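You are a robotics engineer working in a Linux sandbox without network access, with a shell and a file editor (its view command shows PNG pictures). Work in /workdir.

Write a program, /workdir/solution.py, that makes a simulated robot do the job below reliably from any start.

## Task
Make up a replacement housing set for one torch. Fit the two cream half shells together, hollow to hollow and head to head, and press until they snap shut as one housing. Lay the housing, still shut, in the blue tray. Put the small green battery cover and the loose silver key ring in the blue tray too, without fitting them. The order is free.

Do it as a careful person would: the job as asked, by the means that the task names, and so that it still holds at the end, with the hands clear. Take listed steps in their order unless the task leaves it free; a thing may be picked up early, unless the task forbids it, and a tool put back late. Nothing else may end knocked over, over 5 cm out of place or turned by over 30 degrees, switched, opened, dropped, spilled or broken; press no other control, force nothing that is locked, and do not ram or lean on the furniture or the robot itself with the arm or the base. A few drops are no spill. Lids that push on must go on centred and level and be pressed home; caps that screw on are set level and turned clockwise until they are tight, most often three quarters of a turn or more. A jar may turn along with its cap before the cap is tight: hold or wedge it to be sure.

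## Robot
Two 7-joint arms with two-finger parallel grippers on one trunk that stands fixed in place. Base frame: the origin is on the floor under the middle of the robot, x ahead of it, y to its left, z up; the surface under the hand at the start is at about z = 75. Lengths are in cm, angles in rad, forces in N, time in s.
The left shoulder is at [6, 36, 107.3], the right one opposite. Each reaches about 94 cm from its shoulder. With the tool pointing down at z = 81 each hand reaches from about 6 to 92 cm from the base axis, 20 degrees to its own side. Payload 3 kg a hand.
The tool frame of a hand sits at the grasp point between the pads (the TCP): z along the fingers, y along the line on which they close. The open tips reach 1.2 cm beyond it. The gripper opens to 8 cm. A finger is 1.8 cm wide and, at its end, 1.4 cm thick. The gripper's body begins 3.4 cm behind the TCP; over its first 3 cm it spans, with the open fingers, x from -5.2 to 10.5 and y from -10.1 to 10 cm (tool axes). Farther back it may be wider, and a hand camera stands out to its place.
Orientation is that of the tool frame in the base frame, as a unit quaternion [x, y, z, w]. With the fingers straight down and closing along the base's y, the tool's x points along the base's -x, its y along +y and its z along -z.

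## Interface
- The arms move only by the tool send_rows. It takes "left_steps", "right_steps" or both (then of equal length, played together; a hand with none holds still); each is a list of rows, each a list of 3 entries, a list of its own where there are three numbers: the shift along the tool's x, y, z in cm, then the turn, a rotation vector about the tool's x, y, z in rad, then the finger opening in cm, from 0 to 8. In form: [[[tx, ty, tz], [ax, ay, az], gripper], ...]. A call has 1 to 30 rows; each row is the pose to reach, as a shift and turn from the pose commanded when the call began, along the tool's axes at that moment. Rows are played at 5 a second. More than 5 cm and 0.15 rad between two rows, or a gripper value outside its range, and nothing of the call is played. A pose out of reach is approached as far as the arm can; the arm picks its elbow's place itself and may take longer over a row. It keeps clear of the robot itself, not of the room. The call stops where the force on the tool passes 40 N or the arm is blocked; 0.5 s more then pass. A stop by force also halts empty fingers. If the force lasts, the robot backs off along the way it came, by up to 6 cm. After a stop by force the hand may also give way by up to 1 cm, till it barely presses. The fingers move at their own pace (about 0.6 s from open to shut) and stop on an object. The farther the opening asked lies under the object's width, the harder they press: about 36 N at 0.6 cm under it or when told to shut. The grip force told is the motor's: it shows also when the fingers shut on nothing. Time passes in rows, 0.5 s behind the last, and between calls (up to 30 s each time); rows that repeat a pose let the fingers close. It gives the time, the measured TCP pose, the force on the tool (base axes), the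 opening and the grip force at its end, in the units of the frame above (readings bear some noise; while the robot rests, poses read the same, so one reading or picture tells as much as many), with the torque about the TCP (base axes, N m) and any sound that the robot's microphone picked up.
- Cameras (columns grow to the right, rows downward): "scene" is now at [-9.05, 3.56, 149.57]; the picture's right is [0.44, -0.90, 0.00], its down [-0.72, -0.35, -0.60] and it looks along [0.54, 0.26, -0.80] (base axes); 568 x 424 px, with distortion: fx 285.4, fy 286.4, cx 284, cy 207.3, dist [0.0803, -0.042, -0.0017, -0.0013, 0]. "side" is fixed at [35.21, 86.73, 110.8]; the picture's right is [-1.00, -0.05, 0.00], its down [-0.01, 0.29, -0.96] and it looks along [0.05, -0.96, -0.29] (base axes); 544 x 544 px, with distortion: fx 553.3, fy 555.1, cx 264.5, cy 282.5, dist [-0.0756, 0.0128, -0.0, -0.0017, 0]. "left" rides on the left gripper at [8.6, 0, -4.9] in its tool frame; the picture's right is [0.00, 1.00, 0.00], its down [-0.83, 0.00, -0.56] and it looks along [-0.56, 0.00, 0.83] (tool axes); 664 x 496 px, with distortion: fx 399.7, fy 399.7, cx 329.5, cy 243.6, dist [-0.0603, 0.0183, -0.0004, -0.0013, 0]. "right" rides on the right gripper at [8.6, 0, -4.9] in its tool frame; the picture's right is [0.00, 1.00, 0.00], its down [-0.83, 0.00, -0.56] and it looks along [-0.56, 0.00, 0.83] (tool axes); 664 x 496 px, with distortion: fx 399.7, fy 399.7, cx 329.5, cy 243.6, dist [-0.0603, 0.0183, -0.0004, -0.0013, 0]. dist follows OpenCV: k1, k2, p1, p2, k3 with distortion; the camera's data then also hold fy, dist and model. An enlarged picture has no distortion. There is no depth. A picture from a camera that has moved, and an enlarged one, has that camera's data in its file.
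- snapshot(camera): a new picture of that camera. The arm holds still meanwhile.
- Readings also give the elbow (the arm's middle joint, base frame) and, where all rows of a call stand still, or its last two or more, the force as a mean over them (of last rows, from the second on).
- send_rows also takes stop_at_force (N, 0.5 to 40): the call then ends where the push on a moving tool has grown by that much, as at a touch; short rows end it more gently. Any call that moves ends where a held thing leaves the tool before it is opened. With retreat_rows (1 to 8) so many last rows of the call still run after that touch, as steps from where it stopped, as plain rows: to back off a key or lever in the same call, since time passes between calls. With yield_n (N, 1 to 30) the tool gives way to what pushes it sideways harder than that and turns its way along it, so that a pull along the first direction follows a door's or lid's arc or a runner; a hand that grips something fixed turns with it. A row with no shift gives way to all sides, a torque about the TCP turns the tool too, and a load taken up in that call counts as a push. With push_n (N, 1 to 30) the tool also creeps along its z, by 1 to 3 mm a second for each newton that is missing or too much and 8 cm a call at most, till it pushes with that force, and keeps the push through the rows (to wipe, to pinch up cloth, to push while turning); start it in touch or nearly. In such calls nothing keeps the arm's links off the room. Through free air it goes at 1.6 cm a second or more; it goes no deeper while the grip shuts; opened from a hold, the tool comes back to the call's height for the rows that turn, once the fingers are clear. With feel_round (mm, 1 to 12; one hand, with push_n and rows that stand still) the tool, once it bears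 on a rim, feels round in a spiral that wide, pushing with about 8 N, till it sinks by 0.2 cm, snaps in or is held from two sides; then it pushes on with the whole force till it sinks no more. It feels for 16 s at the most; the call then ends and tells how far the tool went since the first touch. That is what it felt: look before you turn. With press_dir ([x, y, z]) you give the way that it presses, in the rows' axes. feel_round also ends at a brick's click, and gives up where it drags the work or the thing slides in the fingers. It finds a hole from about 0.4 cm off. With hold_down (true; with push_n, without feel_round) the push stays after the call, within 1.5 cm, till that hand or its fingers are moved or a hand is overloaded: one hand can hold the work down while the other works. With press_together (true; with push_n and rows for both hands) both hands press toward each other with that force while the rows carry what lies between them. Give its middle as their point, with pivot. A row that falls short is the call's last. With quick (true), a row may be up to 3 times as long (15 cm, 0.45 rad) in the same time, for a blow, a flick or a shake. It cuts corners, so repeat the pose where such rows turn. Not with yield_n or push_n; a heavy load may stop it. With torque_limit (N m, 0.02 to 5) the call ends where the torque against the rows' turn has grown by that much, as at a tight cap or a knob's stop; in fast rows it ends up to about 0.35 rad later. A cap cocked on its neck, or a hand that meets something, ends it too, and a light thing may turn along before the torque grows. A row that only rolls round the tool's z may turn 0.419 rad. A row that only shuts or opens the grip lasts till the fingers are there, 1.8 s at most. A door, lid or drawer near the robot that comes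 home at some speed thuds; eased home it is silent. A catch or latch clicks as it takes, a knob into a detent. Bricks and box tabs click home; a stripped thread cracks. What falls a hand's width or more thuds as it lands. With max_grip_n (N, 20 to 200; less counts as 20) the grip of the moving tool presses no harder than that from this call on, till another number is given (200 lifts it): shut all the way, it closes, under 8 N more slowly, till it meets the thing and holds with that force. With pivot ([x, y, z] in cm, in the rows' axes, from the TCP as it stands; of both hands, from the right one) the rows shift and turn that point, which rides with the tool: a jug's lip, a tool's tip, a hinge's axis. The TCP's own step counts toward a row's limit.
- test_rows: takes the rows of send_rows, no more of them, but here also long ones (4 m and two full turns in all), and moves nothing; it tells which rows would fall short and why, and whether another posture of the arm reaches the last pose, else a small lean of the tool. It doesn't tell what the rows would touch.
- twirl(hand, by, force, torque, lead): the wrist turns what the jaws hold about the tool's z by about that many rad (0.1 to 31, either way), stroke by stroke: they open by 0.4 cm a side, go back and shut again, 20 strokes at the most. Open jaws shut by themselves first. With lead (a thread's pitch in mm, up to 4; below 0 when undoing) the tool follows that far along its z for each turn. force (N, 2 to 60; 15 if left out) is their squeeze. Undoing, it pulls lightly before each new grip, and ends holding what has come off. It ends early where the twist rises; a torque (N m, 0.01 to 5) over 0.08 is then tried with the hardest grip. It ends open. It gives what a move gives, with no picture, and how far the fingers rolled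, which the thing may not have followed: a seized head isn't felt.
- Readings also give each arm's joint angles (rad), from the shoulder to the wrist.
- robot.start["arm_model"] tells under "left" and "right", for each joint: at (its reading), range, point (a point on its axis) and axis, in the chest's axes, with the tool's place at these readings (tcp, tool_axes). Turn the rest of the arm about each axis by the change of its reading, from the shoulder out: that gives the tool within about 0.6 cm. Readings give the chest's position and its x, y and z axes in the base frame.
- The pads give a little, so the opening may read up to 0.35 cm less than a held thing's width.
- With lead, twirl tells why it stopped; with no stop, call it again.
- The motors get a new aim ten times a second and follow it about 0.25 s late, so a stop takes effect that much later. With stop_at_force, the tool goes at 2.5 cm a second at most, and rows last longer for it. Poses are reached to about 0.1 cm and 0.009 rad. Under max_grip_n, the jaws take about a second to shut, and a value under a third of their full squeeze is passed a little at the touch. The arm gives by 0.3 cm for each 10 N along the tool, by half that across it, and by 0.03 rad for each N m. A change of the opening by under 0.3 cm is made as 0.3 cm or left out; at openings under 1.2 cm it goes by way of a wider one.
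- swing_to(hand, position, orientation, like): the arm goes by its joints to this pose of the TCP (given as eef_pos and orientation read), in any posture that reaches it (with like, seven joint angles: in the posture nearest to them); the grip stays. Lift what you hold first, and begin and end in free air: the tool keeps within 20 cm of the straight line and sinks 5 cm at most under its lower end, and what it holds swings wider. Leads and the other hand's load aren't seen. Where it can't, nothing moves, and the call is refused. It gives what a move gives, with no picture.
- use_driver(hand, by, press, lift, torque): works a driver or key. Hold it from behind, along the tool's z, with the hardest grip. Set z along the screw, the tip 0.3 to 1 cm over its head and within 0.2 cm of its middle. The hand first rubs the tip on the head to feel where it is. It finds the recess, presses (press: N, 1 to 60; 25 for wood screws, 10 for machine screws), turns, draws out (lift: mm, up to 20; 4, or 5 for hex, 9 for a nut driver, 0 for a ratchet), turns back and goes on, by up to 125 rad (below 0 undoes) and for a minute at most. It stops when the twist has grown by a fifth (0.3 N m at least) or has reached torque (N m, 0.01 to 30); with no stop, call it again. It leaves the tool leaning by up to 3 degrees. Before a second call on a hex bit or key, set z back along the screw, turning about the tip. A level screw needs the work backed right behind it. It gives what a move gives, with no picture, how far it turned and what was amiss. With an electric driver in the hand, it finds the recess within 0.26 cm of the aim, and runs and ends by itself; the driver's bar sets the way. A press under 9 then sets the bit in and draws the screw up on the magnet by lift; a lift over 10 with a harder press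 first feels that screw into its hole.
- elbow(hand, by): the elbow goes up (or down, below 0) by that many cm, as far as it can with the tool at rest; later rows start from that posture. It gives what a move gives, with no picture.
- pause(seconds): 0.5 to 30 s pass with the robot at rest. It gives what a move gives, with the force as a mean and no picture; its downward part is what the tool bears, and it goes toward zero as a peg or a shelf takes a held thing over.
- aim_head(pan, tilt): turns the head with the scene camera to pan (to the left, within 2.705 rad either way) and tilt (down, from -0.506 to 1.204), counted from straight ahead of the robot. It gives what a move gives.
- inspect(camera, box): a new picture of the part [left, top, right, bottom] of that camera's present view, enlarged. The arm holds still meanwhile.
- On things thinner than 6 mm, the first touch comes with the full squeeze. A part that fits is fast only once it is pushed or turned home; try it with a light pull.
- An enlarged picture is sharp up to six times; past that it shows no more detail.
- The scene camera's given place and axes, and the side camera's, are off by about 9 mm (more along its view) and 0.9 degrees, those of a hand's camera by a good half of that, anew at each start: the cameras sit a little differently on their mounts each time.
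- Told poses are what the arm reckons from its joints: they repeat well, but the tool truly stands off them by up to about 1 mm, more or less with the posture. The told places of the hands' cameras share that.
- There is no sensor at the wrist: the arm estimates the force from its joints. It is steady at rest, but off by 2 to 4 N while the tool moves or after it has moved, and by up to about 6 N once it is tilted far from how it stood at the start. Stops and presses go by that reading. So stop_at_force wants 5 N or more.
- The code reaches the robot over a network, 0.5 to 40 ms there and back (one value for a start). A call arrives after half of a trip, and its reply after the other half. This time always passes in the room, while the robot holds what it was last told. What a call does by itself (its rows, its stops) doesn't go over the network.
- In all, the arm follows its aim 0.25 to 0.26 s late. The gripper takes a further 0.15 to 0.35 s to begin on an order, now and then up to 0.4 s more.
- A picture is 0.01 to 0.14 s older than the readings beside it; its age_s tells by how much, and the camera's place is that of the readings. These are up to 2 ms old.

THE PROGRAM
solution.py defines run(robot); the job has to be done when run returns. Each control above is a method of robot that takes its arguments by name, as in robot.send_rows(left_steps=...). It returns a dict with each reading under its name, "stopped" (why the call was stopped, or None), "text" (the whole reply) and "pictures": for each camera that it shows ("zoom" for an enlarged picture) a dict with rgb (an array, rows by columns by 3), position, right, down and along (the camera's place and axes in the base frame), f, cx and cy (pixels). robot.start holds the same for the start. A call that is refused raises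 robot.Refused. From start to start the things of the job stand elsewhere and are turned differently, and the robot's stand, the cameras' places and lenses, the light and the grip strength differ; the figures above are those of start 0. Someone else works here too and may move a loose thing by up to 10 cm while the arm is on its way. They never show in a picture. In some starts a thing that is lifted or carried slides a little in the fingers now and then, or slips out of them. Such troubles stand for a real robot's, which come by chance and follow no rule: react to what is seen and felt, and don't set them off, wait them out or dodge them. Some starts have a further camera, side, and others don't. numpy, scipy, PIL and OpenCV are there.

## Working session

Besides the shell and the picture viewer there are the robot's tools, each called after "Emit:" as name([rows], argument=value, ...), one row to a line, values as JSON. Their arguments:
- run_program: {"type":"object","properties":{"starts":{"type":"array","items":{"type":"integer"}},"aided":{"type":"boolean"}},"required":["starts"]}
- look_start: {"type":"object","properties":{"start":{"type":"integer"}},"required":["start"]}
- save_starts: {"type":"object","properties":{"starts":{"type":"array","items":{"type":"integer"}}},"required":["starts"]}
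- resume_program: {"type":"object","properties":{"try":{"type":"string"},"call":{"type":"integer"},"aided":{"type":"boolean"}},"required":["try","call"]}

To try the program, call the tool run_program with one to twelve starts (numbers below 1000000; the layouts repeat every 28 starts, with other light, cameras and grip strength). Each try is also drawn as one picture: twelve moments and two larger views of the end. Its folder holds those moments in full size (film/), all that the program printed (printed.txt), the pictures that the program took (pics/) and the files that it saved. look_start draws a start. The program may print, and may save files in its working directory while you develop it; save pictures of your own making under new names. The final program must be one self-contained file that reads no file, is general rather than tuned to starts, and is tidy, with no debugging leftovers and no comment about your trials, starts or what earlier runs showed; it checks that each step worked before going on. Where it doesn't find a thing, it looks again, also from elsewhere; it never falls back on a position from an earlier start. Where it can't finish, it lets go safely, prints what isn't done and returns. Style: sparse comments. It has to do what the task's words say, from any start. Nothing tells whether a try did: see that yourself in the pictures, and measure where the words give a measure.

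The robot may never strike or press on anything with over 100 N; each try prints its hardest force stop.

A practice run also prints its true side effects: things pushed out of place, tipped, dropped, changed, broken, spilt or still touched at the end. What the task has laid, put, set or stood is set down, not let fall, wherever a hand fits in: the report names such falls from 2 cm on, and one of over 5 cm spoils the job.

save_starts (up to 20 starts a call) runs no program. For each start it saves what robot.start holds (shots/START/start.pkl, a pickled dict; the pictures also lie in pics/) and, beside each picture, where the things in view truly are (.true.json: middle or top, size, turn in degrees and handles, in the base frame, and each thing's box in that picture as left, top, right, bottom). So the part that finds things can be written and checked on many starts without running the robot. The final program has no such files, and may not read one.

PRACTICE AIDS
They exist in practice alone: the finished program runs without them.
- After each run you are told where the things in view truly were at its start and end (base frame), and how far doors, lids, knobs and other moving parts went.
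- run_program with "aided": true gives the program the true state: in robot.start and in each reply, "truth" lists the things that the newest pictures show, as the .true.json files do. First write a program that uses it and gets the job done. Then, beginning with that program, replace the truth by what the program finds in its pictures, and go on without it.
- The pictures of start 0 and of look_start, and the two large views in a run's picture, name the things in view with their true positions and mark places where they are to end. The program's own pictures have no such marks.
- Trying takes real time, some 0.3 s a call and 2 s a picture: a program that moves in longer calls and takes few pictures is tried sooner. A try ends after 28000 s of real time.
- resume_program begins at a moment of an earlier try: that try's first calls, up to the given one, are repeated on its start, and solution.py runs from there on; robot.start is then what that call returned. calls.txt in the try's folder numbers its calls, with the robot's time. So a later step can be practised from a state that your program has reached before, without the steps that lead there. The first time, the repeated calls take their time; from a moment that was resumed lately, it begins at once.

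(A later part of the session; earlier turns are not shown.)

Emit:
run_program(starts=[200,201,202,203,204,205,206,207,208,209,210,211])

```text
start 200: the program ran to its end; ended at 181 s after 109 calls; force stops 2, the hardest at 40 N; side effects: press lever is still touched; picture: runs/042_start200/film.png
truly, at the start (base frame, cm): lower shell middle [32.5, -0.9, 75.7], turned -61.0 degrees; blue parts tray top [43.8, 13.5, 75.3], turned 98.0 degrees; battery cover middle [55.6, -13.2, 75.2], turned -49.0 degrees; blue parts tray middle [43.8, 13.5, 77.0], turned 98.0 degrees; key ring middle [54.3, -26.3, 75.1], turned -47.0 degrees; press lever middle [63.9, 26.2, 100.2], turned to -0.0 degrees (shut 0.0, open 100.0); press ram middle [69.0, 22.0, 91.0], slid to -0.0 (shut 0.0, open 5.2); torch button middle [63.0, 36.3, 76.4], slid to -0.0 (shut 0.0, open 0.1); mating upper half middle [47.8, -3.0, 75.7], turned 90.0 degrees; torch middle [64.0, 37.0, 76.2], turned 159.0 degrees; light module middle [68.4, -21.1, 75.7], turned -131.0 degrees; light module middle [68.1, -26.9, 75.5], turned -96.0 degrees; light tester middle [86.0, 37.0, 78.1], turned 90.0 degrees; screw jar middle [56.0, 41.0, 78.0], turned 90.0 degrees; light module middle [71.6, -22.7, 75.7], turned -106.0 degrees; light module middle [72.3, -25.5, 75.7], turned 59.0 degrees
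truly, at the end (base frame, cm): lower shell middle [44.4, 17.0, 76.1], turned 8.0 degrees; blue parts tray top [43.9, 13.5, 75.3], turned 98.0 degrees; battery cover middle [40.2, 11.3, 75.6], turned -83.0 degrees; blue parts tray middle [43.9, 13.5, 77.0], turned 98.0 degrees; key ring middle [47.2, 11.0, 75.5], turned -27.0 degrees; press lever middle [63.9, 26.2, 100.2], turned to -0.0 degrees (shut 0.0, open 100.0); mating upper half middle [44.3, 17.5, 77.2], turned 8.0 degrees; press ram middle [69.0, 22.0, 91.0], slid to 0.0 (shut 0.0, open 5.2); screw jar middle [56.0, 41.0, 78.0], turned 90.0 degrees; torch button middle [63.0, 36.3, 76.4], slid to -0.0 (shut 0.0, open 0.1); torch middle [64.0, 37.0, 76.2], turned 159.0 degrees; steel parts dish middle [40.0, 47.0, 76.7], turned 90.0 degrees; light tester middle [86.0, 37.0, 78.1], turned 90.0 degrees; red reject tray middle [91.0, 22.0, 76.7], turned 90.0 degrees; light module middle [68.4, -21.1, 75.7], turned -131.0 degrees
truly, parts that move: press lever turns from 0 (shut) to 100 (open) degrees: -0 at the start, -0 to -0 on the way, -0 at the end; press ram slides from 0 (shut) to 52 (open) mm: -0 at the start, -0 to -0 on the way, 0 at the end; torch button slides from 0 (shut) to 1 (open) mm: -0 at the start, -0 to -0 on the way, -0 at the end; module switch slides from 0 (shut) to 0 (open) mm: -0 at the start, -0 to -0 on the way, -0 at the end

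start 201: the program ran to its end; ended at 173 s after 95 calls; force stops 0; side effects: none; picture: runs/042_start201/film.png
truly, at the start (base frame, cm): lower shell middle [42.5, -36.4, 75.7], turned 54.0 degrees; blue parts tray top [49.9, 16.7, 75.3], turned 41.0 degrees; battery cover middle [60.9, -8.8, 75.2], turned 75.0 degrees; blue parts tray middle [49.9, 16.7, 77.0], turned 41.0 degrees; key ring middle [64.2, -20.2, 75.1], turned -120.0 degrees; press lever middle [68.9, 26.2, 100.2], turned to -0.0 degrees (shut 0.0, open 100.0); press ram middle [74.0, 22.0, 91.0], slid to -0.0 (shut 0.0, open 5.2); light module middle [73.1, -26.9, 75.5], turned -96.0 degrees; light module middle [73.4, -21.1, 75.7], turned -131.0 degrees; torch middle [72.8, -45.2, 76.2], turned 64.0 degrees; light module middle [77.0, -30.9, 75.5], turned -80.0 degrees; light module middle [77.3, -25.5, 75.7], turned 59.0 degrees; light module middle [76.6, -22.7, 75.7], turned -106.0 degrees; torch button middle [74.2, -50.3, 76.4], slid to -0.0 (shut 0.0, open 0.1); light module middle [81.5, -27.5, 75.7], turned -95.0 degrees; light module middle [82.7, -35.7, 75.7], turned -17.0 degrees
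truly, at the end (base frame, cm): lower shell middle [48.6, 13.0, 76.1], turned 132.0 degrees; blue parts tray top [49.8, 16.9, 75.3], turned 41.0 degrees; battery cover middle [46.0, 20.1, 75.6], turned 130.0 degrees; blue parts tray middle [49.8, 16.9, 77.0], turned 41.0 degrees; key ring middle [51.4, 19.4, 75.5], turned -99.0 degrees; mating upper half middle [48.3, 12.7, 77.2], turned 132.0 degrees; press lever middle [68.9, 26.2, 100.2], turned to -0.0 degrees (shut 0.0, open 100.0); press ram middle [74.0, 22.0, 91.0], slid to -0.0 (shut 0.0, open 5.2); screw jar middle [61.0, 41.0, 78.0], turned 90.0 degrees; torch button middle [68.0, 36.3, 76.4], slid to -0.0 (shut 0.0, open 0.1); torch middle [69.0, 37.0, 76.2], turned 159.0 degrees; steel parts dish middle [45.0, 47.0, 76.7], turned 90.0 degrees; pliers middle [44.9, 58.8, 75.8], turned -180.0 degrees; tester power slider middle [85.3, 39.9, 81.7], slid to 0.0 (shut 0.0, open 1.0); light tester middle [91.0, 37.0, 78.1], turned 90.0 degrees
truly, parts that move: press lever turns from 0 (shut) to 100 (open) degrees: -0 at the start, -0 to -0 on the way, -0 at the end; press ram slides from 0 (shut) to 52 (open) mm: -0 at the start, -0 to -0 on the way, -0 at the end; torch button slides from 0 (shut) to 1 (open) mm: -0 at the start, -0 to -0 on the way, -0 at the end; tester power slider slides from 0 (shut) to 10 (open) mm: 0 at the start, 0 to 0 on the way, 0 at the end; module switch slides from 0 (shut) to 0 (open) mm: -0 at the start, -0 to -0 on the way, -0 at the end

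start 202: the program ran to its end; ended at 193 s after 119 calls; force stops 0; side effects: none; picture: runs/042_start202/film.png
truly, at the start (base frame, cm): lower shell middle [41.9, -12.2, 75.7], turned 126.0 degrees; blue parts tray top [42.4, 28.4, 75.3], turned 98.0 degrees; battery cover middle [66.5, -7.4, 75.2], turned -137.0 degrees; blue parts tray middle [42.4, 28.4, 77.0], turned 98.0 degrees; key ring middle [61.3, -15.6, 75.1], turned 24.0 degrees; press lever middle [68.9, 26.2, 100.2], turned to -0.0 degrees (shut 0.0, open 100.0); press ram middle [74.0, 22.0, 91.0], slid to -0.0 (shut 0.0, open 5.2); screw jar middle [61.0, 41.0, 78.0], turned 90.0 degrees; torch button middle [68.0, 36.2, 76.4], slid to -0.0 (shut 0.0, open 0.1); steel parts dish middle [45.0, 47.0, 76.7], turned 90.0 degrees; torch middle [69.0, 37.0, 76.2], turned 159.0 degrees; light module middle [73.4, -21.1, 75.7], turned -131.0 degrees; light module middle [73.1, -27.0, 75.5], turned -96.0 degrees; light module middle [76.6, -22.7, 75.7], turned -106.0 degrees; light module middle [77.3, -25.5, 75.7], turned 59.0 degrees; mating upper half middle [52.8, -3.0, 75.7], turned 90.0 degrees
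truly, at the end (base frame, cm): lower shell middle [44.7, 25.4, 76.1], turned -171.0 degrees; blue parts tray top [42.4, 28.4, 75.3], turned 98.0 degrees; battery cover middle [44.2, 32.1, 75.6], turned -83.0 degrees; blue parts tray middle [42.4, 28.4, 77.0], turned 98.0 degrees; key ring middle [38.9, 30.8, 75.5], turned -65.0 degrees; mating upper half middle [44.8, 24.9, 77.2], turned -171.0 degrees; steel parts dish middle [45.0, 47.0, 76.7], turned 90.0 degrees; screw jar middle [61.0, 41.0, 78.0], turned 90.0 degrees; press lever middle [68.9, 26.2, 100.2], turned to -0.0 degrees (shut 0.0, open 100.0); torch button middle [68.0, 36.2, 76.4], slid to -0.0 (shut 0.0, open 0.1); torch middle [69.0, 37.0, 76.2], turned 159.0 degrees; press ram middle [74.0, 22.0, 91.0], slid to -0.0 (shut 0.0, open 5.2); pliers middle [44.9, 58.8, 75.8], turned 180.0 degrees; kitchen scale middle [71.0, 54.0, 75.9], turned 90.0 degrees
truly, parts that move: press lever turns from 0 (shut) to 100 (open) degrees: -0 at the start, -0 to -0 on the way, -0 at the end; press ram slides from 0 (shut) to 52 (open) mm: -0 at the start, -0 to -0 on the way, -0 at the end; torch button slides from 0 (shut) to 1 (open) mm: -0 at the start, -0 to -0 on the way, -0 at the end; tester power slider slides from 0 (shut) to 10 (open) mm: 0 at the start, 0 to 0 on the way, 0 at the end; module switch slides from 0 (shut) to 0 (open) mm: -0 at the start, -0 to -0 on the way, -0 at the end
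Trying again: stopped in row 15 (right hand): the held thing left the tool; the commanded pose is now the measured one

start 203: the program ran to its end; ended at 173 s after 105 calls; force stops 0; side effects: none; picture: runs/042_start203/film.png
truly, at the start (base frame, cm): lower shell middle [47.9, -11.0, 75.7], turned 13.0 degrees; blue parts tray top [47.0, 16.1, 75.3], turned 135.0 degrees; battery cover middle [69.2, -9.3, 75.2], turned -138.0 degrees; blue parts tray middle [47.0, 16.1, 77.0], turned 135.0 degrees; key ring middle [68.1, -22.5, 75.1], turned -165.0 degrees; press lever middle [73.9, 21.2, 100.2], turned to -0.0 degrees (shut 0.0, open 100.0); press ram middle [79.0, 17.0, 91.0], slid to -0.0 (shut 0.0, open 5.2); mating upper half middle [57.8, -8.0, 75.7], turned 90.0 degrees; light module middle [78.1, -32.0, 75.5], turned -96.0 degrees; light module middle [78.4, -26.1, 75.7], turned -131.0 degrees; screw jar middle [66.0, 36.0, 78.0], turned 90.0 degrees; light module middle [81.6, -27.7, 75.7], turned -106.0 degrees; light module middle [82.3, -30.5, 75.7], turned 59.0 degrees; light module middle [82.0, -35.9, 75.5], turned -80.0 degrees; torch middle [74.0, 32.0, 76.2], turned 159.0 degrees; steel parts dish middle [50.0, 42.0, 76.7], turned 90.0 degrees
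truly, at the end (base frame, cm): lower shell middle [43.9, 17.8, 76.1], turned 45.0 degrees; blue parts tray top [46.9, 16.2, 75.3], turned 135.0 degrees; battery cover middle [52.2, 18.4, 75.6], turned -136.0 degrees; blue parts tray middle [46.9, 16.2, 77.0], turned 135.0 degrees; key ring middle [47.1, 11.6, 75.5], turned 11.0 degrees; mating upper half middle [43.6, 18.2, 77.2], turned 45.0 degrees; press lever middle [73.9, 21.2, 100.2], turned to -0.0 degrees (shut 0.0, open 100.0); steel parts dish middle [50.0, 42.0, 76.7], turned 90.0 degrees; screw jar middle [66.0, 36.0, 78.0], turned 90.0 degrees; press ram middle [79.0, 17.0, 91.0], slid to -0.0 (shut 0.0, open 5.2); torch middle [74.0, 32.0, 76.2], turned 159.0 degrees; pliers middle [49.9, 53.8, 75.8], turned 180.0 degrees
truly, parts that move: press lever turns from 0 (shut) to 100 (open) degrees: -0 at the start, -0 to -0 on the way, -0 at the end; press ram slides from 0 (shut) to 52 (open) mm: -0 at the start, -0 to -0 on the way, -0 at the end; torch button slides from 0 (shut) to 1 (open) mm: -0 at the start, -0 to -0 on the way, -0 at the end; tester power slider slides from 0 (shut) to 10 (open) mm: 0 at the start, 0 to 0 on the way, 0 at the end

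start 204: the program ran to its end; ended at 197 s after 127 calls; force stops 0; side effects: none; picture: runs/042_start204/film.png
truly, at the start (base frame, cm): lower shell middle [34.9, -20.2, 75.7], turned 59.0 degrees; blue parts tray top [40.5, 24.1, 75.3], turned 76.0 degrees; battery cover middle [64.9, -10.0, 75.2], turned -140.0 degrees; blue parts tray middle [40.5, 24.1, 77.0], turned 76.0 degrees; key ring middle [64.0, -23.2, 75.1], turned 138.0 degrees; press lever middle [68.9, 21.2, 100.2], turned to -0.0 degrees (shut 0.0, open 100.0); press ram middle [74.0, 17.0, 91.0], slid to -0.0 (shut 0.0, open 5.2); mating upper half middle [52.8, -8.0, 75.7], turned 90.0 degrees; screw jar middle [61.0, 36.0, 78.0], turned 90.0 degrees; light module middle [73.1, -32.0, 75.5], turned -96.0 degrees; light module middle [73.4, -26.1, 75.7], turned -131.0 degrees; torch middle [69.0, 32.0, 76.2], turned 159.0 degrees; light module middle [76.6, -27.7, 75.7], turned -106.0 degrees; light module middle [77.3, -30.5, 75.7], turned 59.0 degrees; light module middle [77.0, -35.9, 75.5], turned -80.0 degrees; torch middle [72.8, -50.2, 76.2], turned 64.0 degrees
truly, at the end (base frame, cm): lower shell middle [41.4, 20.2, 76.1], turned 166.0 degrees; blue parts tray top [40.6, 24.1, 75.3], turned 76.0 degrees; battery cover middle [44.1, 26.4, 75.6], turned -105.0 degrees; blue parts tray middle [40.6, 24.1, 77.0], turned 76.0 degrees; key ring middle [38.3, 27.6, 75.5], turned 131.0 degrees; mating upper half middle [41.3, 19.7, 77.2], turned 166.0 degrees; steel parts dish middle [45.0, 42.0, 76.7], turned 90.0 degrees; screw jar middle [61.0, 36.0, 78.0], turned 90.0 degrees; press lever middle [68.9, 21.2, 100.2], turned to -0.0 degrees (shut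 0.0, open 100.0); torch middle [69.0, 32.0, 76.2], turned 159.0 degrees; press ram middle [74.0, 17.0, 91.0], slid to -0.0 (shut 0.0, open 5.2); pliers middle [44.9, 53.8, 75.8], turned 180.0 degrees; kitchen scale middle [71.0, 49.0, 75.9], turned 90.0 degrees
truly, parts that move: press lever turns from 0 (shut) to 100 (open) degrees: -0 at the start, -0 to -0 on the way, -0 at the end; press ram slides from 0 (shut) to 52 (open) mm: -0 at the start, -0 to -0 on the way, -0 at the end; torch button slides from 0 (shut) to 1 (open) mm: -0 at the start, -0 to -0 on the way, -0 at the end; tester power slider slides from 0 (shut) to 10 (open) mm: 0 at the start, 0 to 0 on the way, 0 at the end; module switch slides from 0 (shut) to 0 (open) mm: -0 at the start, -0 to -0 on the way, -0 at the end
Trying again: stopped in row 4 (right hand): the held thing left the tool; the commanded pose is now the measured one

start 205: the program ran to its end; ended at 318 s after 206 calls; force stops 0; side effects: none; picture: runs/042_start205/film.png
truly, at the start (base frame, cm): lower shell middle [54.8, 8.6, 75.7], turned -2.0 degrees; blue parts tray top [40.5, 28.4, 75.3], turned -102.0 degrees; battery cover middle [59.8, -5.0, 75.2], turned -128.0 degrees; blue parts tray middle [40.5, 28.4, 77.0], turned -102.0 degrees; key ring middle [67.1, -12.3, 75.1], turned 108.0 degrees; press lever middle [68.9, 26.2, 100.2], turned to -0.0 degrees (shut 0.0, open 100.0); screw jar middle [61.0, 41.0, 78.0], turned 90.0 degrees; press ram middle [74.0, 22.0, 91.0], slid to -0.0 (shut 0.0, open 5.2); torch button middle [68.0, 36.2, 76.4], slid to -0.0 (shut 0.0, open 0.1); steel parts dish middle [45.0, 47.0, 76.7], turned 90.0 degrees; torch middle [69.0, 37.0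, 76.2], turned 159.0 degrees; light module middle [73.4, -21.1, 75.7], turned -131.0 degrees; light module middle [76.6, -22.7, 75.7], turned -106.0 degrees; pliers middle [44.9, 58.8, 75.8], turned 180.0 degrees; kitchen scale middle [71.0, 54.0, 75.9], turned 90.0 degrees; light module middle [73.1, -27.0, 75.5], turned -96.0 degrees
truly, at the end (base frame, cm): lower shell middle [41.9, 25.5, 76.1], turned -11.0 degrees; blue parts tray top [40.5, 28.4, 75.3], turned -102.0 degrees; battery cover middle [45.1, 30.7, 75.6], turned -102.0 degrees; blue parts tray middle [40.5, 28.4, 77.0], turned -102.0 degrees; key ring middle [39.0, 31.7, 75.5], turned 116.0 degrees; mating upper half middle [42.0, 26.0, 77.2], turned -11.0 degrees; steel parts dish middle [45.0, 47.0, 76.7], turned 90.0 degrees; screw jar middle [61.0, 41.0, 78.0], turned 90.0 degrees; press lever middle [68.9, 26.2, 100.2], turned to -0.0 degrees (shut 0.0, open 100.0); torch button middle [68.0, 36.2, 76.4], slid to -0.0 (shut 0.0, open 0.1); torch middle [69.0, 37.0, 76.2], turned 159.0 degrees; press ram middle [74.0, 22.0, 91.0], slid to -0.0 (shut 0.0, open 5.2); pliers middle [44.9, 58.8, 75.8], turned 180.0 degrees; kitchen scale middle [71.0, 54.0, 75.9], turned 90.0 degrees
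truly, parts that move: press lever turns from 0 (shut) to 100 (open) degrees: -0 at the start, -0 to -0 on the way, -0 at the end; press ram slides from 0 (shut) to 52 (open) mm: -0 at the start, -0 to -0 on the way, -0 at the end; torch button slides from 0 (shut) to 1 (open) mm: -0 at the start, -0 to -0 on the way, -0 at the end; tester power slider slides from 0 (shut) to 10 (open) mm: 0 at the start, 0 to 0 on the way, 0 at the end; module switch slides from 0 (shut) to 0 (open) mm: -0 at the start, -0 to -0 on the way, -0 at the end
Trying again: stopped in row 6 (right hand): the held thing left the tool; the commanded pose is now the measured one
Trying again: stopped in row 9 (right hand): the held thing left the tool; the commanded pose is now the measured one
Trying again: stopped in row 4 (right hand): the held thing left the tool; the commanded pose is now the measured one
Trying again: stopped in row 14 (right hand): the held thing left the tool; the commanded pose is now the measured one

start 206: the program ran to its end; ended at 238 s after 146 calls; force stops 0; side effects: none; picture: runs/042_start206/film.png
truly, at the start (base frame, cm): lower shell middle [57.7, -27.4, 75.7], turned 104.0 degrees; blue parts tray top [55.0, 23.5, 75.3], turned -119.0 degrees; battery cover middle [65.8, -11.5, 75.2], turned 2.0 degrees; blue parts tray middle [55.0, 23.5, 77.0], turned -119.0 degrees; key ring middle [73.4, -11.8, 75.1], turned 145.0 degrees; press lever middle [73.9, 31.2, 100.2], turned to -0.0 degrees (shut 0.0, open 100.0); press ram middle [79.0, 27.0, 91.0], slid to -0.0 (shut 0.0, open 5.2); screw jar middle [66.0, 46.0, 78.0], turned 90.0 degrees; torch button middle [73.0, 41.3, 76.4], slid to -0.0 (shut 0.0, open 0.1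); torch middle [74.0, 42.0, 76.2], turned 159.0 degrees; steel parts dish middle [50.0, 52.0, 76.7], turned 90.0 degrees; tester power slider middle [90.3, 44.9, 81.7], slid to 0.0 (shut 0.0, open 1.0); mating upper half middle [57.8, 2.0, 75.7], turned 90.0 degrees; light tester middle [96.0, 42.0, 78.1], turned 90.0 degrees; kitchen scale middle [76.0, 59.0, 75.9], turned 90.0 degrees
truly, at the end (base frame, cm): lower shell middle [54.3, 20.6, 76.1], turned 152.0 degrees; blue parts tray top [55.0, 23.7, 75.3], turned -119.0 degrees; battery cover middle [51.4, 27.3, 75.6], turned 152.0 degrees; blue parts tray middle [55.0, 23.7, 77.0], turned -119.0 degrees; key ring middle [48.5, 24.1, 75.5], turned 169.0 degrees; mating upper half middle [54.1, 20.2, 77.2], turned 152.0 degrees; press lever middle [73.9, 31.2, 100.2], turned to -0.0 degrees (shut 0.0, open 100.0); press ram middle [79.0, 27.0, 91.0], slid to -0.0 (shut 0.0, open 5.2); screw jar middle [66.0, 46.0, 78.0], turned 90.0 degrees; torch button middle [73.0, 41.3, 76.4], slid to -0.0 (shut 0.0, open 0.1); torch middle [74.0, 42.0, 76.2], turned 159.0 degrees; steel parts dish middle [50.0, 52.0, 76.7], turned 90.0 degrees; tester power slider middle [90.3, 44.9, 81.7], slid to 0.0 (shut 0.0, open 1.0); light tester middle [96.0, 42.0, 78.1], turned 90.0 degrees; kitchen scale middle [76.0, 59.0, 75.9], turned 90.0 degrees; pliers middle [49.9, 63.8, 75.8], turned -180.0 degrees
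truly, parts that move: press lever turns from 0 (shut) to 100 (open) degrees: -0 at the start, -0 to -0 on the way, -0 at the end; press ram slides from 0 (shut) to 52 (open) mm: -0 at the start, -0 to -0 on the way, -0 at the end; torch button slides from 0 (shut) to 1 (open) mm: -0 at the start, -0 to -0 on the way, -0 at the end; tester power slider slides from 0 (shut) to 10 (open) mm: 0 at the start, 0 to 0 on the way, 0 at the end; module switch slides from 0 (shut) to 0 (open) mm: -0 at the start, -0 to -0 on the way, -0 at the end
Trying again: stopped in row 11 (right hand): the held thing left the tool; the commanded pose is now the measured one
Trying again: stopped in row 5 (right hand): the held thing left the tool; the commanded pose is now the measured one
Trying again: stopped in row 11 (right hand): the held thing left the tool; the commanded pose is now the measured one

start 207: the program ran to its end; ended at 171 s after 102 calls; force stops 0; side effects: none; picture: runs/042_start207/film.png
truly, at the start (base frame, cm): lower shell middle [57.5, -16.6, 75.7], turned -40.0 degrees; blue parts tray top [52.6, 13.2, 75.3], turned 47.0 degrees; battery cover middle [64.8, -6.8, 75.2], turned -77.0 degrees; blue parts tray middle [52.6, 13.2, 77.0], turned 47.0 degrees; key ring middle [71.1, -11.1, 75.1], turned 139.0 degrees; press lever middle [73.9, 21.2, 100.2], turned to -0.0 degrees (shut 0.0, open 100.0); screw jar middle [66.0, 36.0, 78.0], turned 90.0 degrees; steel parts dish middle [50.0, 42.0, 76.7], turned 90.0 degrees; press ram middle [79.0, 17.0, 91.0], slid to -0.0 (shut 0.0, open 5.2); torch button middle [73.0, 31.3, 76.4], slid to -0.0 (shut 0.0, open 0.1); mating upper half middle [57.8, -8.0, 75.7], turned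 90.0 degrees; torch middle [74.0, 32.0, 76.2], turned 159.0 degrees; light module middle [78.4, -26.1, 75.7], turned -131.0 degrees; light module middle [78.1, -31.9, 75.5], turned -96.0 degrees; light module middle [81.6, -27.7, 75.7], turned -106.0 degrees; pliers middle [49.9, 53.8, 75.8], turned -180.0 degrees
truly, at the end (base frame, cm): lower shell middle [52.6, 9.8, 76.1], turned -43.0 degrees; blue parts tray top [52.6, 13.3, 75.3], turned 47.0 degrees; battery cover middle [49.7, 17.3, 75.6], turned -44.0 degrees; blue parts tray middle [52.6, 13.3, 77.0], turned 47.0 degrees; key ring middle [56.1, 13.8, 75.5], turned 85.0 degrees; mating upper half middle [52.9, 10.2, 77.2], turned -43.0 degrees; press lever middle [73.9, 21.2, 100.2], turned to -0.0 degrees (shut 0.0, open 100.0); press ram middle [79.0, 17.0, 91.0], slid to -0.0 (shut 0.0, open 5.2); screw jar middle [66.0, 36.0, 78.0], turned 90.0 degrees; torch button middle [73.0, 31.3, 76.4], slid to -0.0 (shut 0.0, open 0.1); torch middle [74.0, 32.0, 76.2], turned 159.0 degrees; steel parts dish middle [50.0, 42.0, 76.7], turned 90.0 degrees; pliers middle [49.9, 53.8, 75.8], turned -180.0 degrees; tester power slider middle [90.3, 34.9, 81.7], slid to 0.0 (shut 0.0, open 1.0)
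truly, parts that move: press lever turns from 0 (shut) to 100 (open) degrees: -0 at the start, -0 to -0 on the way, -0 at the end; press ram slides from 0 (shut) to 52 (open) mm: -0 at the start, -0 to -0 on the way, -0 at the end; torch button slides from 0 (shut) to 1 (open) mm: -0 at the start, -0 to -0 on the way, -0 at the end; tester power slider slides from 0 (shut) to 10 (open) mm: 0 at the start, 0 to 0 on the way, 0 at the end

start 208: the program ran to its end; ended at 286 s after 172 calls; force stops 0; side effects: none; picture: runs/042_start208/film.png
truly, at the start (base frame, cm): lower shell middle [32.6, -16.2, 75.7], turned -26.0 degrees; blue parts tray top [44.5, 15.5, 75.3], turned 7.0 degrees; battery cover middle [55.8, -19.3, 75.2], turned 28.0 degrees; blue parts tray middle [44.5, 15.5, 77.0], turned 7.0 degrees; key ring middle [58.9, -32.0, 75.1], turned 80.0 degrees; press lever middle [63.9, 26.2, 100.2], turned to -0.0 degrees (shut 0.0, open 100.0); press ram middle [69.0, 22.0, 91.0], slid to -0.0 (shut 0.0, open 5.2); torch button middle [63.0, 36.2, 76.4], slid to -0.0 (shut 0.0, open 0.1); mating upper half middle [47.8, -3.0, 75.7], turned 90.0 degrees; screw jar middle [56.0, 41.0, 78.0], turned 90.0 degrees; torch middle [64.0, 37.0, 76.2], turned 159.0 degrees; light module middle [68.1, -27.0, 75.5], turned -96.0 degrees; torch middle [67.8, -45.2, 76.2], turned 64.0 degrees; steel parts dish middle [40.0, 47.0, 76.7], turned 90.0 degrees; light module middle [68.4, -21.1, 75.7], turned -131.0 degrees; light module middle [72.0, -30.9, 75.5], turned -80.0 degrees
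truly, at the end (base frame, cm): lower shell middle [47.6, 13.8, 76.1], turned -111.0 degrees; blue parts tray top [44.5, 15.6, 75.3], turned 7.0 degrees; battery cover middle [42.0, 19.5, 75.6], turned 96.0 degrees; blue parts tray middle [44.5, 15.6, 77.0], turned 7.0 degrees; key ring middle [41.9, 12.3, 75.7], turned -8.0 degrees; mating upper half middle [47.7, 13.9, 77.3], turned -81.0 degrees; press lever middle [63.9, 26.2, 100.2], turned to -0.0 degrees (shut 0.0, open 100.0); press ram middle [69.0, 22.0, 91.0], slid to -0.0 (shut 0.0, open 5.2); screw jar middle [56.0, 41.0, 78.0], turned 90.0 degrees; torch button middle [63.0, 36.2, 76.4], slid to -0.0 (shut 0.0, open 0.1); torch middle [64.0, 37.0, 76.2], turned 159.0 degrees; steel parts dish middle [40.0, 47.0, 76.7], turned 90.0 degrees; pliers middle [39.9, 58.8, 75.8], turned 180.0 degrees; tester power slider middle [80.3, 39.9, 81.7], slid to 0.0 (shut 0.0, open 1.0); light tester middle [86.0, 37.0, 78.1], turned 90.0 degrees
truly, parts that move: press lever turns from 0 (shut) to 100 (open) degrees: -0 at the start, -0 to -0 on the way, -0 at the end; press ram slides from 0 (shut) to 52 (open) mm: -0 at the start, -0 to -0 on the way, -0 at the end; torch button slides from 0 (shut) to 1 (open) mm: -0 at the start, -0 to -0 on the way, -0 at the end; tester power slider slides from 0 (shut) to 10 (open) mm: 0 at the start, 0 to 0 on the way, 0 at the end; module switch slides from 0 (shut) to 0 (open) mm: -0 at the start, -0 to -0 on the way, -0 at the end
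Trying again: stopped in row 4 (right hand): the held thing left the tool; the commanded pose is now the measured one
Trying again: the cover is not seen where it lay
Trying again: stopped in row 16 (right hand): the held thing left the tool; the commanded pose is now the measured one
Trying again: stopped in row 9 (right hand): the held thing left the tool; the commanded pose is now the measured one

start 209: the program ran to its end; ended at 175 s after 105 calls; force stops 0; side effects: none; picture: runs/042_start209/film.png
truly, at the start (base frame, cm): lower shell middle [51.2, -18.5, 75.7], turned 134.0 degrees; blue parts tray top [42.7, 24.8, 75.3], turned 88.0 degrees; battery cover middle [68.2, -6.5, 75.2], turned 136.0 degrees; blue parts tray middle [42.7, 24.8, 77.0], turned 88.0 degrees; key ring middle [63.6, -4.5, 75.1], turned -99.0 degrees; press lever middle [68.9, 26.2, 100.2], turned to -0.0 degrees (shut 0.0, open 100.0); press ram middle [74.0, 22.0, 91.0], slid to -0.0 (shut 0.0, open 5.2); screw jar middle [61.0, 41.0, 78.0], turned 90.0 degrees; steel parts dish middle [45.0, 47.0, 76.7], turned 90.0 degrees; torch button middle [68.0, 36.2, 76.4], slid to -0.0 (shut 0.0, open 0.1); torch middle [69.0, 37.0, 76.2], turned 159.0 degrees; mating upper half middle [52.8, -3.0, 75.7], turned 90.0 degrees; light module middle [73.4, -21.1, 75.7], turned -131.0 degrees; light module middle [73.1, -27.0, 75.5], turned -96.0 degrees; light module middle [76.6, -22.7, 75.7], turned -106.0 degrees; light module middle [77.3, -25.5, 75.7], turned 59.0 degrees
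truly, at the end (base frame, cm): lower shell middle [44.4, 21.3, 76.1], turned 179.0 degrees; blue parts tray top [42.8, 24.8, 75.3], turned 88.0 degrees; battery cover middle [38.6, 26.9, 75.6], turned 177.0 degrees; blue parts tray middle [42.8, 24.8, 77.0], turned 88.0 degrees; key ring middle [45.7, 27.8, 75.5], turned -49.0 degrees; mating upper half middle [44.4, 20.8, 77.2], turned 179.0 degrees; steel parts dish middle [45.0, 47.0, 76.7], turned 90.0 degrees; screw jar middle [61.0, 41.0, 78.0], turned 90.0 degrees; press lever middle [68.9, 26.2, 100.2], turned to -0.0 degrees (shut 0.0, open 100.0); torch button middle [68.0, 36.2, 76.4], slid to -0.0 (shut 0.0, open 0.1); press ram middle [74.0, 22.0, 91.0], slid to -0.0 (shut 0.0, open 5.2); torch middle [69.0, 37.0, 76.2], turned 159.0 degrees; pliers middle [44.9, 58.8, 75.8], turned 180.0 degrees; kitchen scale middle [71.0, 54.0, 75.9], turned 90.0 degrees
truly, parts that move: press lever turns from 0 (shut) to 100 (open) degrees: -0 at the start, -0 to -0 on the way, -0 at the end; press ram slides from 0 (shut) to 52 (open) mm: -0 at the start, -0 to -0 on the way, -0 at the end; torch button slides from 0 (shut) to 1 (open) mm: -0 at the start, -0 to -0 on the way, -0 at the end; tester power slider slides from 0 (shut) to 10 (open) mm: 0 at the start, 0 to 0 on the way, 0 at the end

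start 210: the program ran to its end; ended at 168 s after 98 calls; force stops 0; side effects: none; picture: runs/042_start210/film.png
truly, at the start (base frame, cm): lower shell middle [34.1, -11.4, 75.7], turned 44.0 degrees; blue parts tray top [36.9, 16.0, 75.3], turned -3.0 degrees; battery cover middle [62.9, 2.9, 75.2], turned 141.0 degrees; blue parts tray middle [36.9, 16.0, 77.0], turned -3.0 degrees; key ring middle [61.2, -4.8, 75.1], turned -114.0 degrees; press lever middle [68.9, 31.2, 100.2], turned to -0.0 degrees (shut 0.0, open 100.0); press ram middle [74.0, 27.0, 91.0], slid to -0.0 (shut 0.0, open 5.2); torch button middle [68.0, 41.3, 76.4], slid to -0.0 (shut 0.0, open 0.1); mating upper half middle [52.8, 2.0, 75.7], turned 90.0 degrees; torch middle [69.0, 42.0, 76.2], turned 159.0 degrees; screw jar middle [61.0, 46.0, 78.0], turned 90.0 degrees; tester power slider middle [85.3, 44.9, 81.7], slid to 0.0 (shut 0.0, open 1.0); light module middle [73.4, -16.1, 75.7], turned -131.0 degrees; light module middle [73.1, -21.9, 75.5], turned -96.0 degrees; light module middle [76.6, -17.7, 75.7], turned -106.0 degrees; light tester middle [91.0, 42.0, 78.1], turned 90.0 degrees
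truly, at the end (base frame, cm): lower shell middle [39.2, 13.9, 76.1], turned 88.0 degrees; blue parts tray top [36.9, 16.1, 75.3], turned -3.0 degrees; battery cover middle [39.0, 21.3, 75.6], turned -93.0 degrees; blue parts tray middle [36.9, 16.1, 77.0], turned -3.0 degrees; key ring middle [34.9, 19.3, 75.5], turned -146.0 degrees; mating upper half middle [38.8, 13.9, 77.2], turned 88.0 degrees; press lever middle [68.9, 31.2, 100.2], turned to -0.0 degrees (shut 0.0, open 100.0); steel parts dish middle [45.0, 52.0, 76.7], turned 90.0 degrees; press ram middle [74.0, 27.0, 91.0], slid to -0.0 (shut 0.0, open 5.2); screw jar middle [61.0, 46.0, 78.0], turned 90.0 degrees; pliers middle [44.9, 63.8, 75.8], turned -180.0 degrees; torch button middle [68.0, 41.3, 76.4], slid to -0.0 (shut 0.0, open 0.1); torch middle [69.0, 42.0, 76.2], turned 159.0 degrees
truly, parts that move: press lever turns from 0 (shut) to 100 (open) degrees: -0 at the start, -0 to -0 on the way, -0 at the end; press ram slides from 0 (shut) to 52 (open) mm: -0 at the start, -0 to -0 on the way, -0 at the end; torch button slides from 0 (shut) to 1 (open) mm: -0 at the start, -0 to -0 on the way, -0 at the end; tester power slider slides from 0 (shut) to 10 (open) mm: 0 at the start, 0 to 0 on the way, 0 at the end; module switch slides from 0 (shut) to 0 (open) mm: -0 at the start, -0 to -0 on the way, -0 at the end

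start 211: the program ran to its end; ended at 227 s after 139 calls; force stops 1, the hardest at 40 N; side effects: none; picture: runs/042_start211/film.png
truly, at the start (base frame, cm): lower shell middle [29.9, -20.2, 75.7], turned -25.0 degrees; blue parts tray top [36.7, 17.4, 75.3], turned 143.0 degrees; battery cover middle [60.3, -17.3, 75.2], turned 18.0 degrees; blue parts tray middle [36.7, 17.4, 77.0], turned 143.0 degrees; key ring middle [60.3, -21.5, 75.1], turned -27.0 degrees; press lever middle [63.9, 26.2, 100.2], turned to -0.0 degrees (shut 0.0, open 100.0); press ram middle [69.0, 22.0, 91.0], slid to -0.0 (shut 0.0, open 5.2); mating upper half middle [47.8, -3.0, 75.7], turned 90.0 degrees; torch button middle [63.0, 36.3, 76.4], slid to -0.0 (shut 0.0, open 0.1); light module middle [68.1, -26.9, 75.5], turned -96.0 degrees; torch middle [64.0, 37.0, 76.2], turned 159.0 degrees; torch middle [67.8, -45.2, 76.2], turned 64.0 degrees; screw jar middle [56.0, 41.0, 78.0], turned 90.0 degrees; light module middle [72.0, -30.9, 75.5], turned -80.0 degrees; light module middle [68.4, -21.1, 75.7], turned -131.0 degrees; light module middle [72.3, -25.5, 75.7], turned 59.0 degrees
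truly, at the end (base frame, cm): lower shell middle [34.2, 19.8, 76.1], turned 55.0 degrees; blue parts tray top [36.8, 17.5, 75.3], turned 143.0 degrees; battery cover middle [36.8, 12.5, 75.6], turned 144.0 degrees; blue parts tray middle [36.8, 17.5, 77.0], turned 143.0 degrees; key ring middle [41.1, 18.1, 75.5], turned 18.0 degrees; mating upper half middle [33.8, 20.0, 77.2], turned 55.0 degrees; press lever middle [63.9, 26.2, 100.2], turned to -0.0 degrees (shut 0.0, open 100.0); press ram middle [69.0, 22.0, 91.0], slid to -0.0 (shut 0.0, open 5.2); screw jar middle [56.0, 41.0, 78.0], turned 90.0 degrees; steel parts dish middle [40.0, 47.0, 76.7], turned 90.0 degrees; torch button middle [63.0, 36.3, 76.4], slid to -0.0 (shut 0.0, open 0.1); torch middle [64.0, 37.0, 76.2], turned 159.0 degrees; pliers middle [39.9, 58.8, 75.8], turned -180.0 degrees
truly, parts that move: press lever turns from 0 (shut) to 100 (open) degrees: -0 at the start, -0 to -0 on the way, -0 at the end; press ram slides from 0 (shut) to 52 (open) mm: -0 at the start, -0 to -0 on the way, -0 at the end; torch button slides from 0 (shut) to 1 (open) mm: -0 at the start, -0 to -0 on the way, -0 at the end; module switch slides from 0 (shut) to 0 (open) mm: -0 at the start, -0 to -0 on the way, -0 at the end; tester power slider slides from 0 (shut) to 10 (open) mm: 0 at the start, 0 to 0 on the way, 0 at the end
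Trying again: stopped in row 10 (right hand): the held thing left the tool; the commanded pose is now the measured one
Trying again: the cover is not held
```

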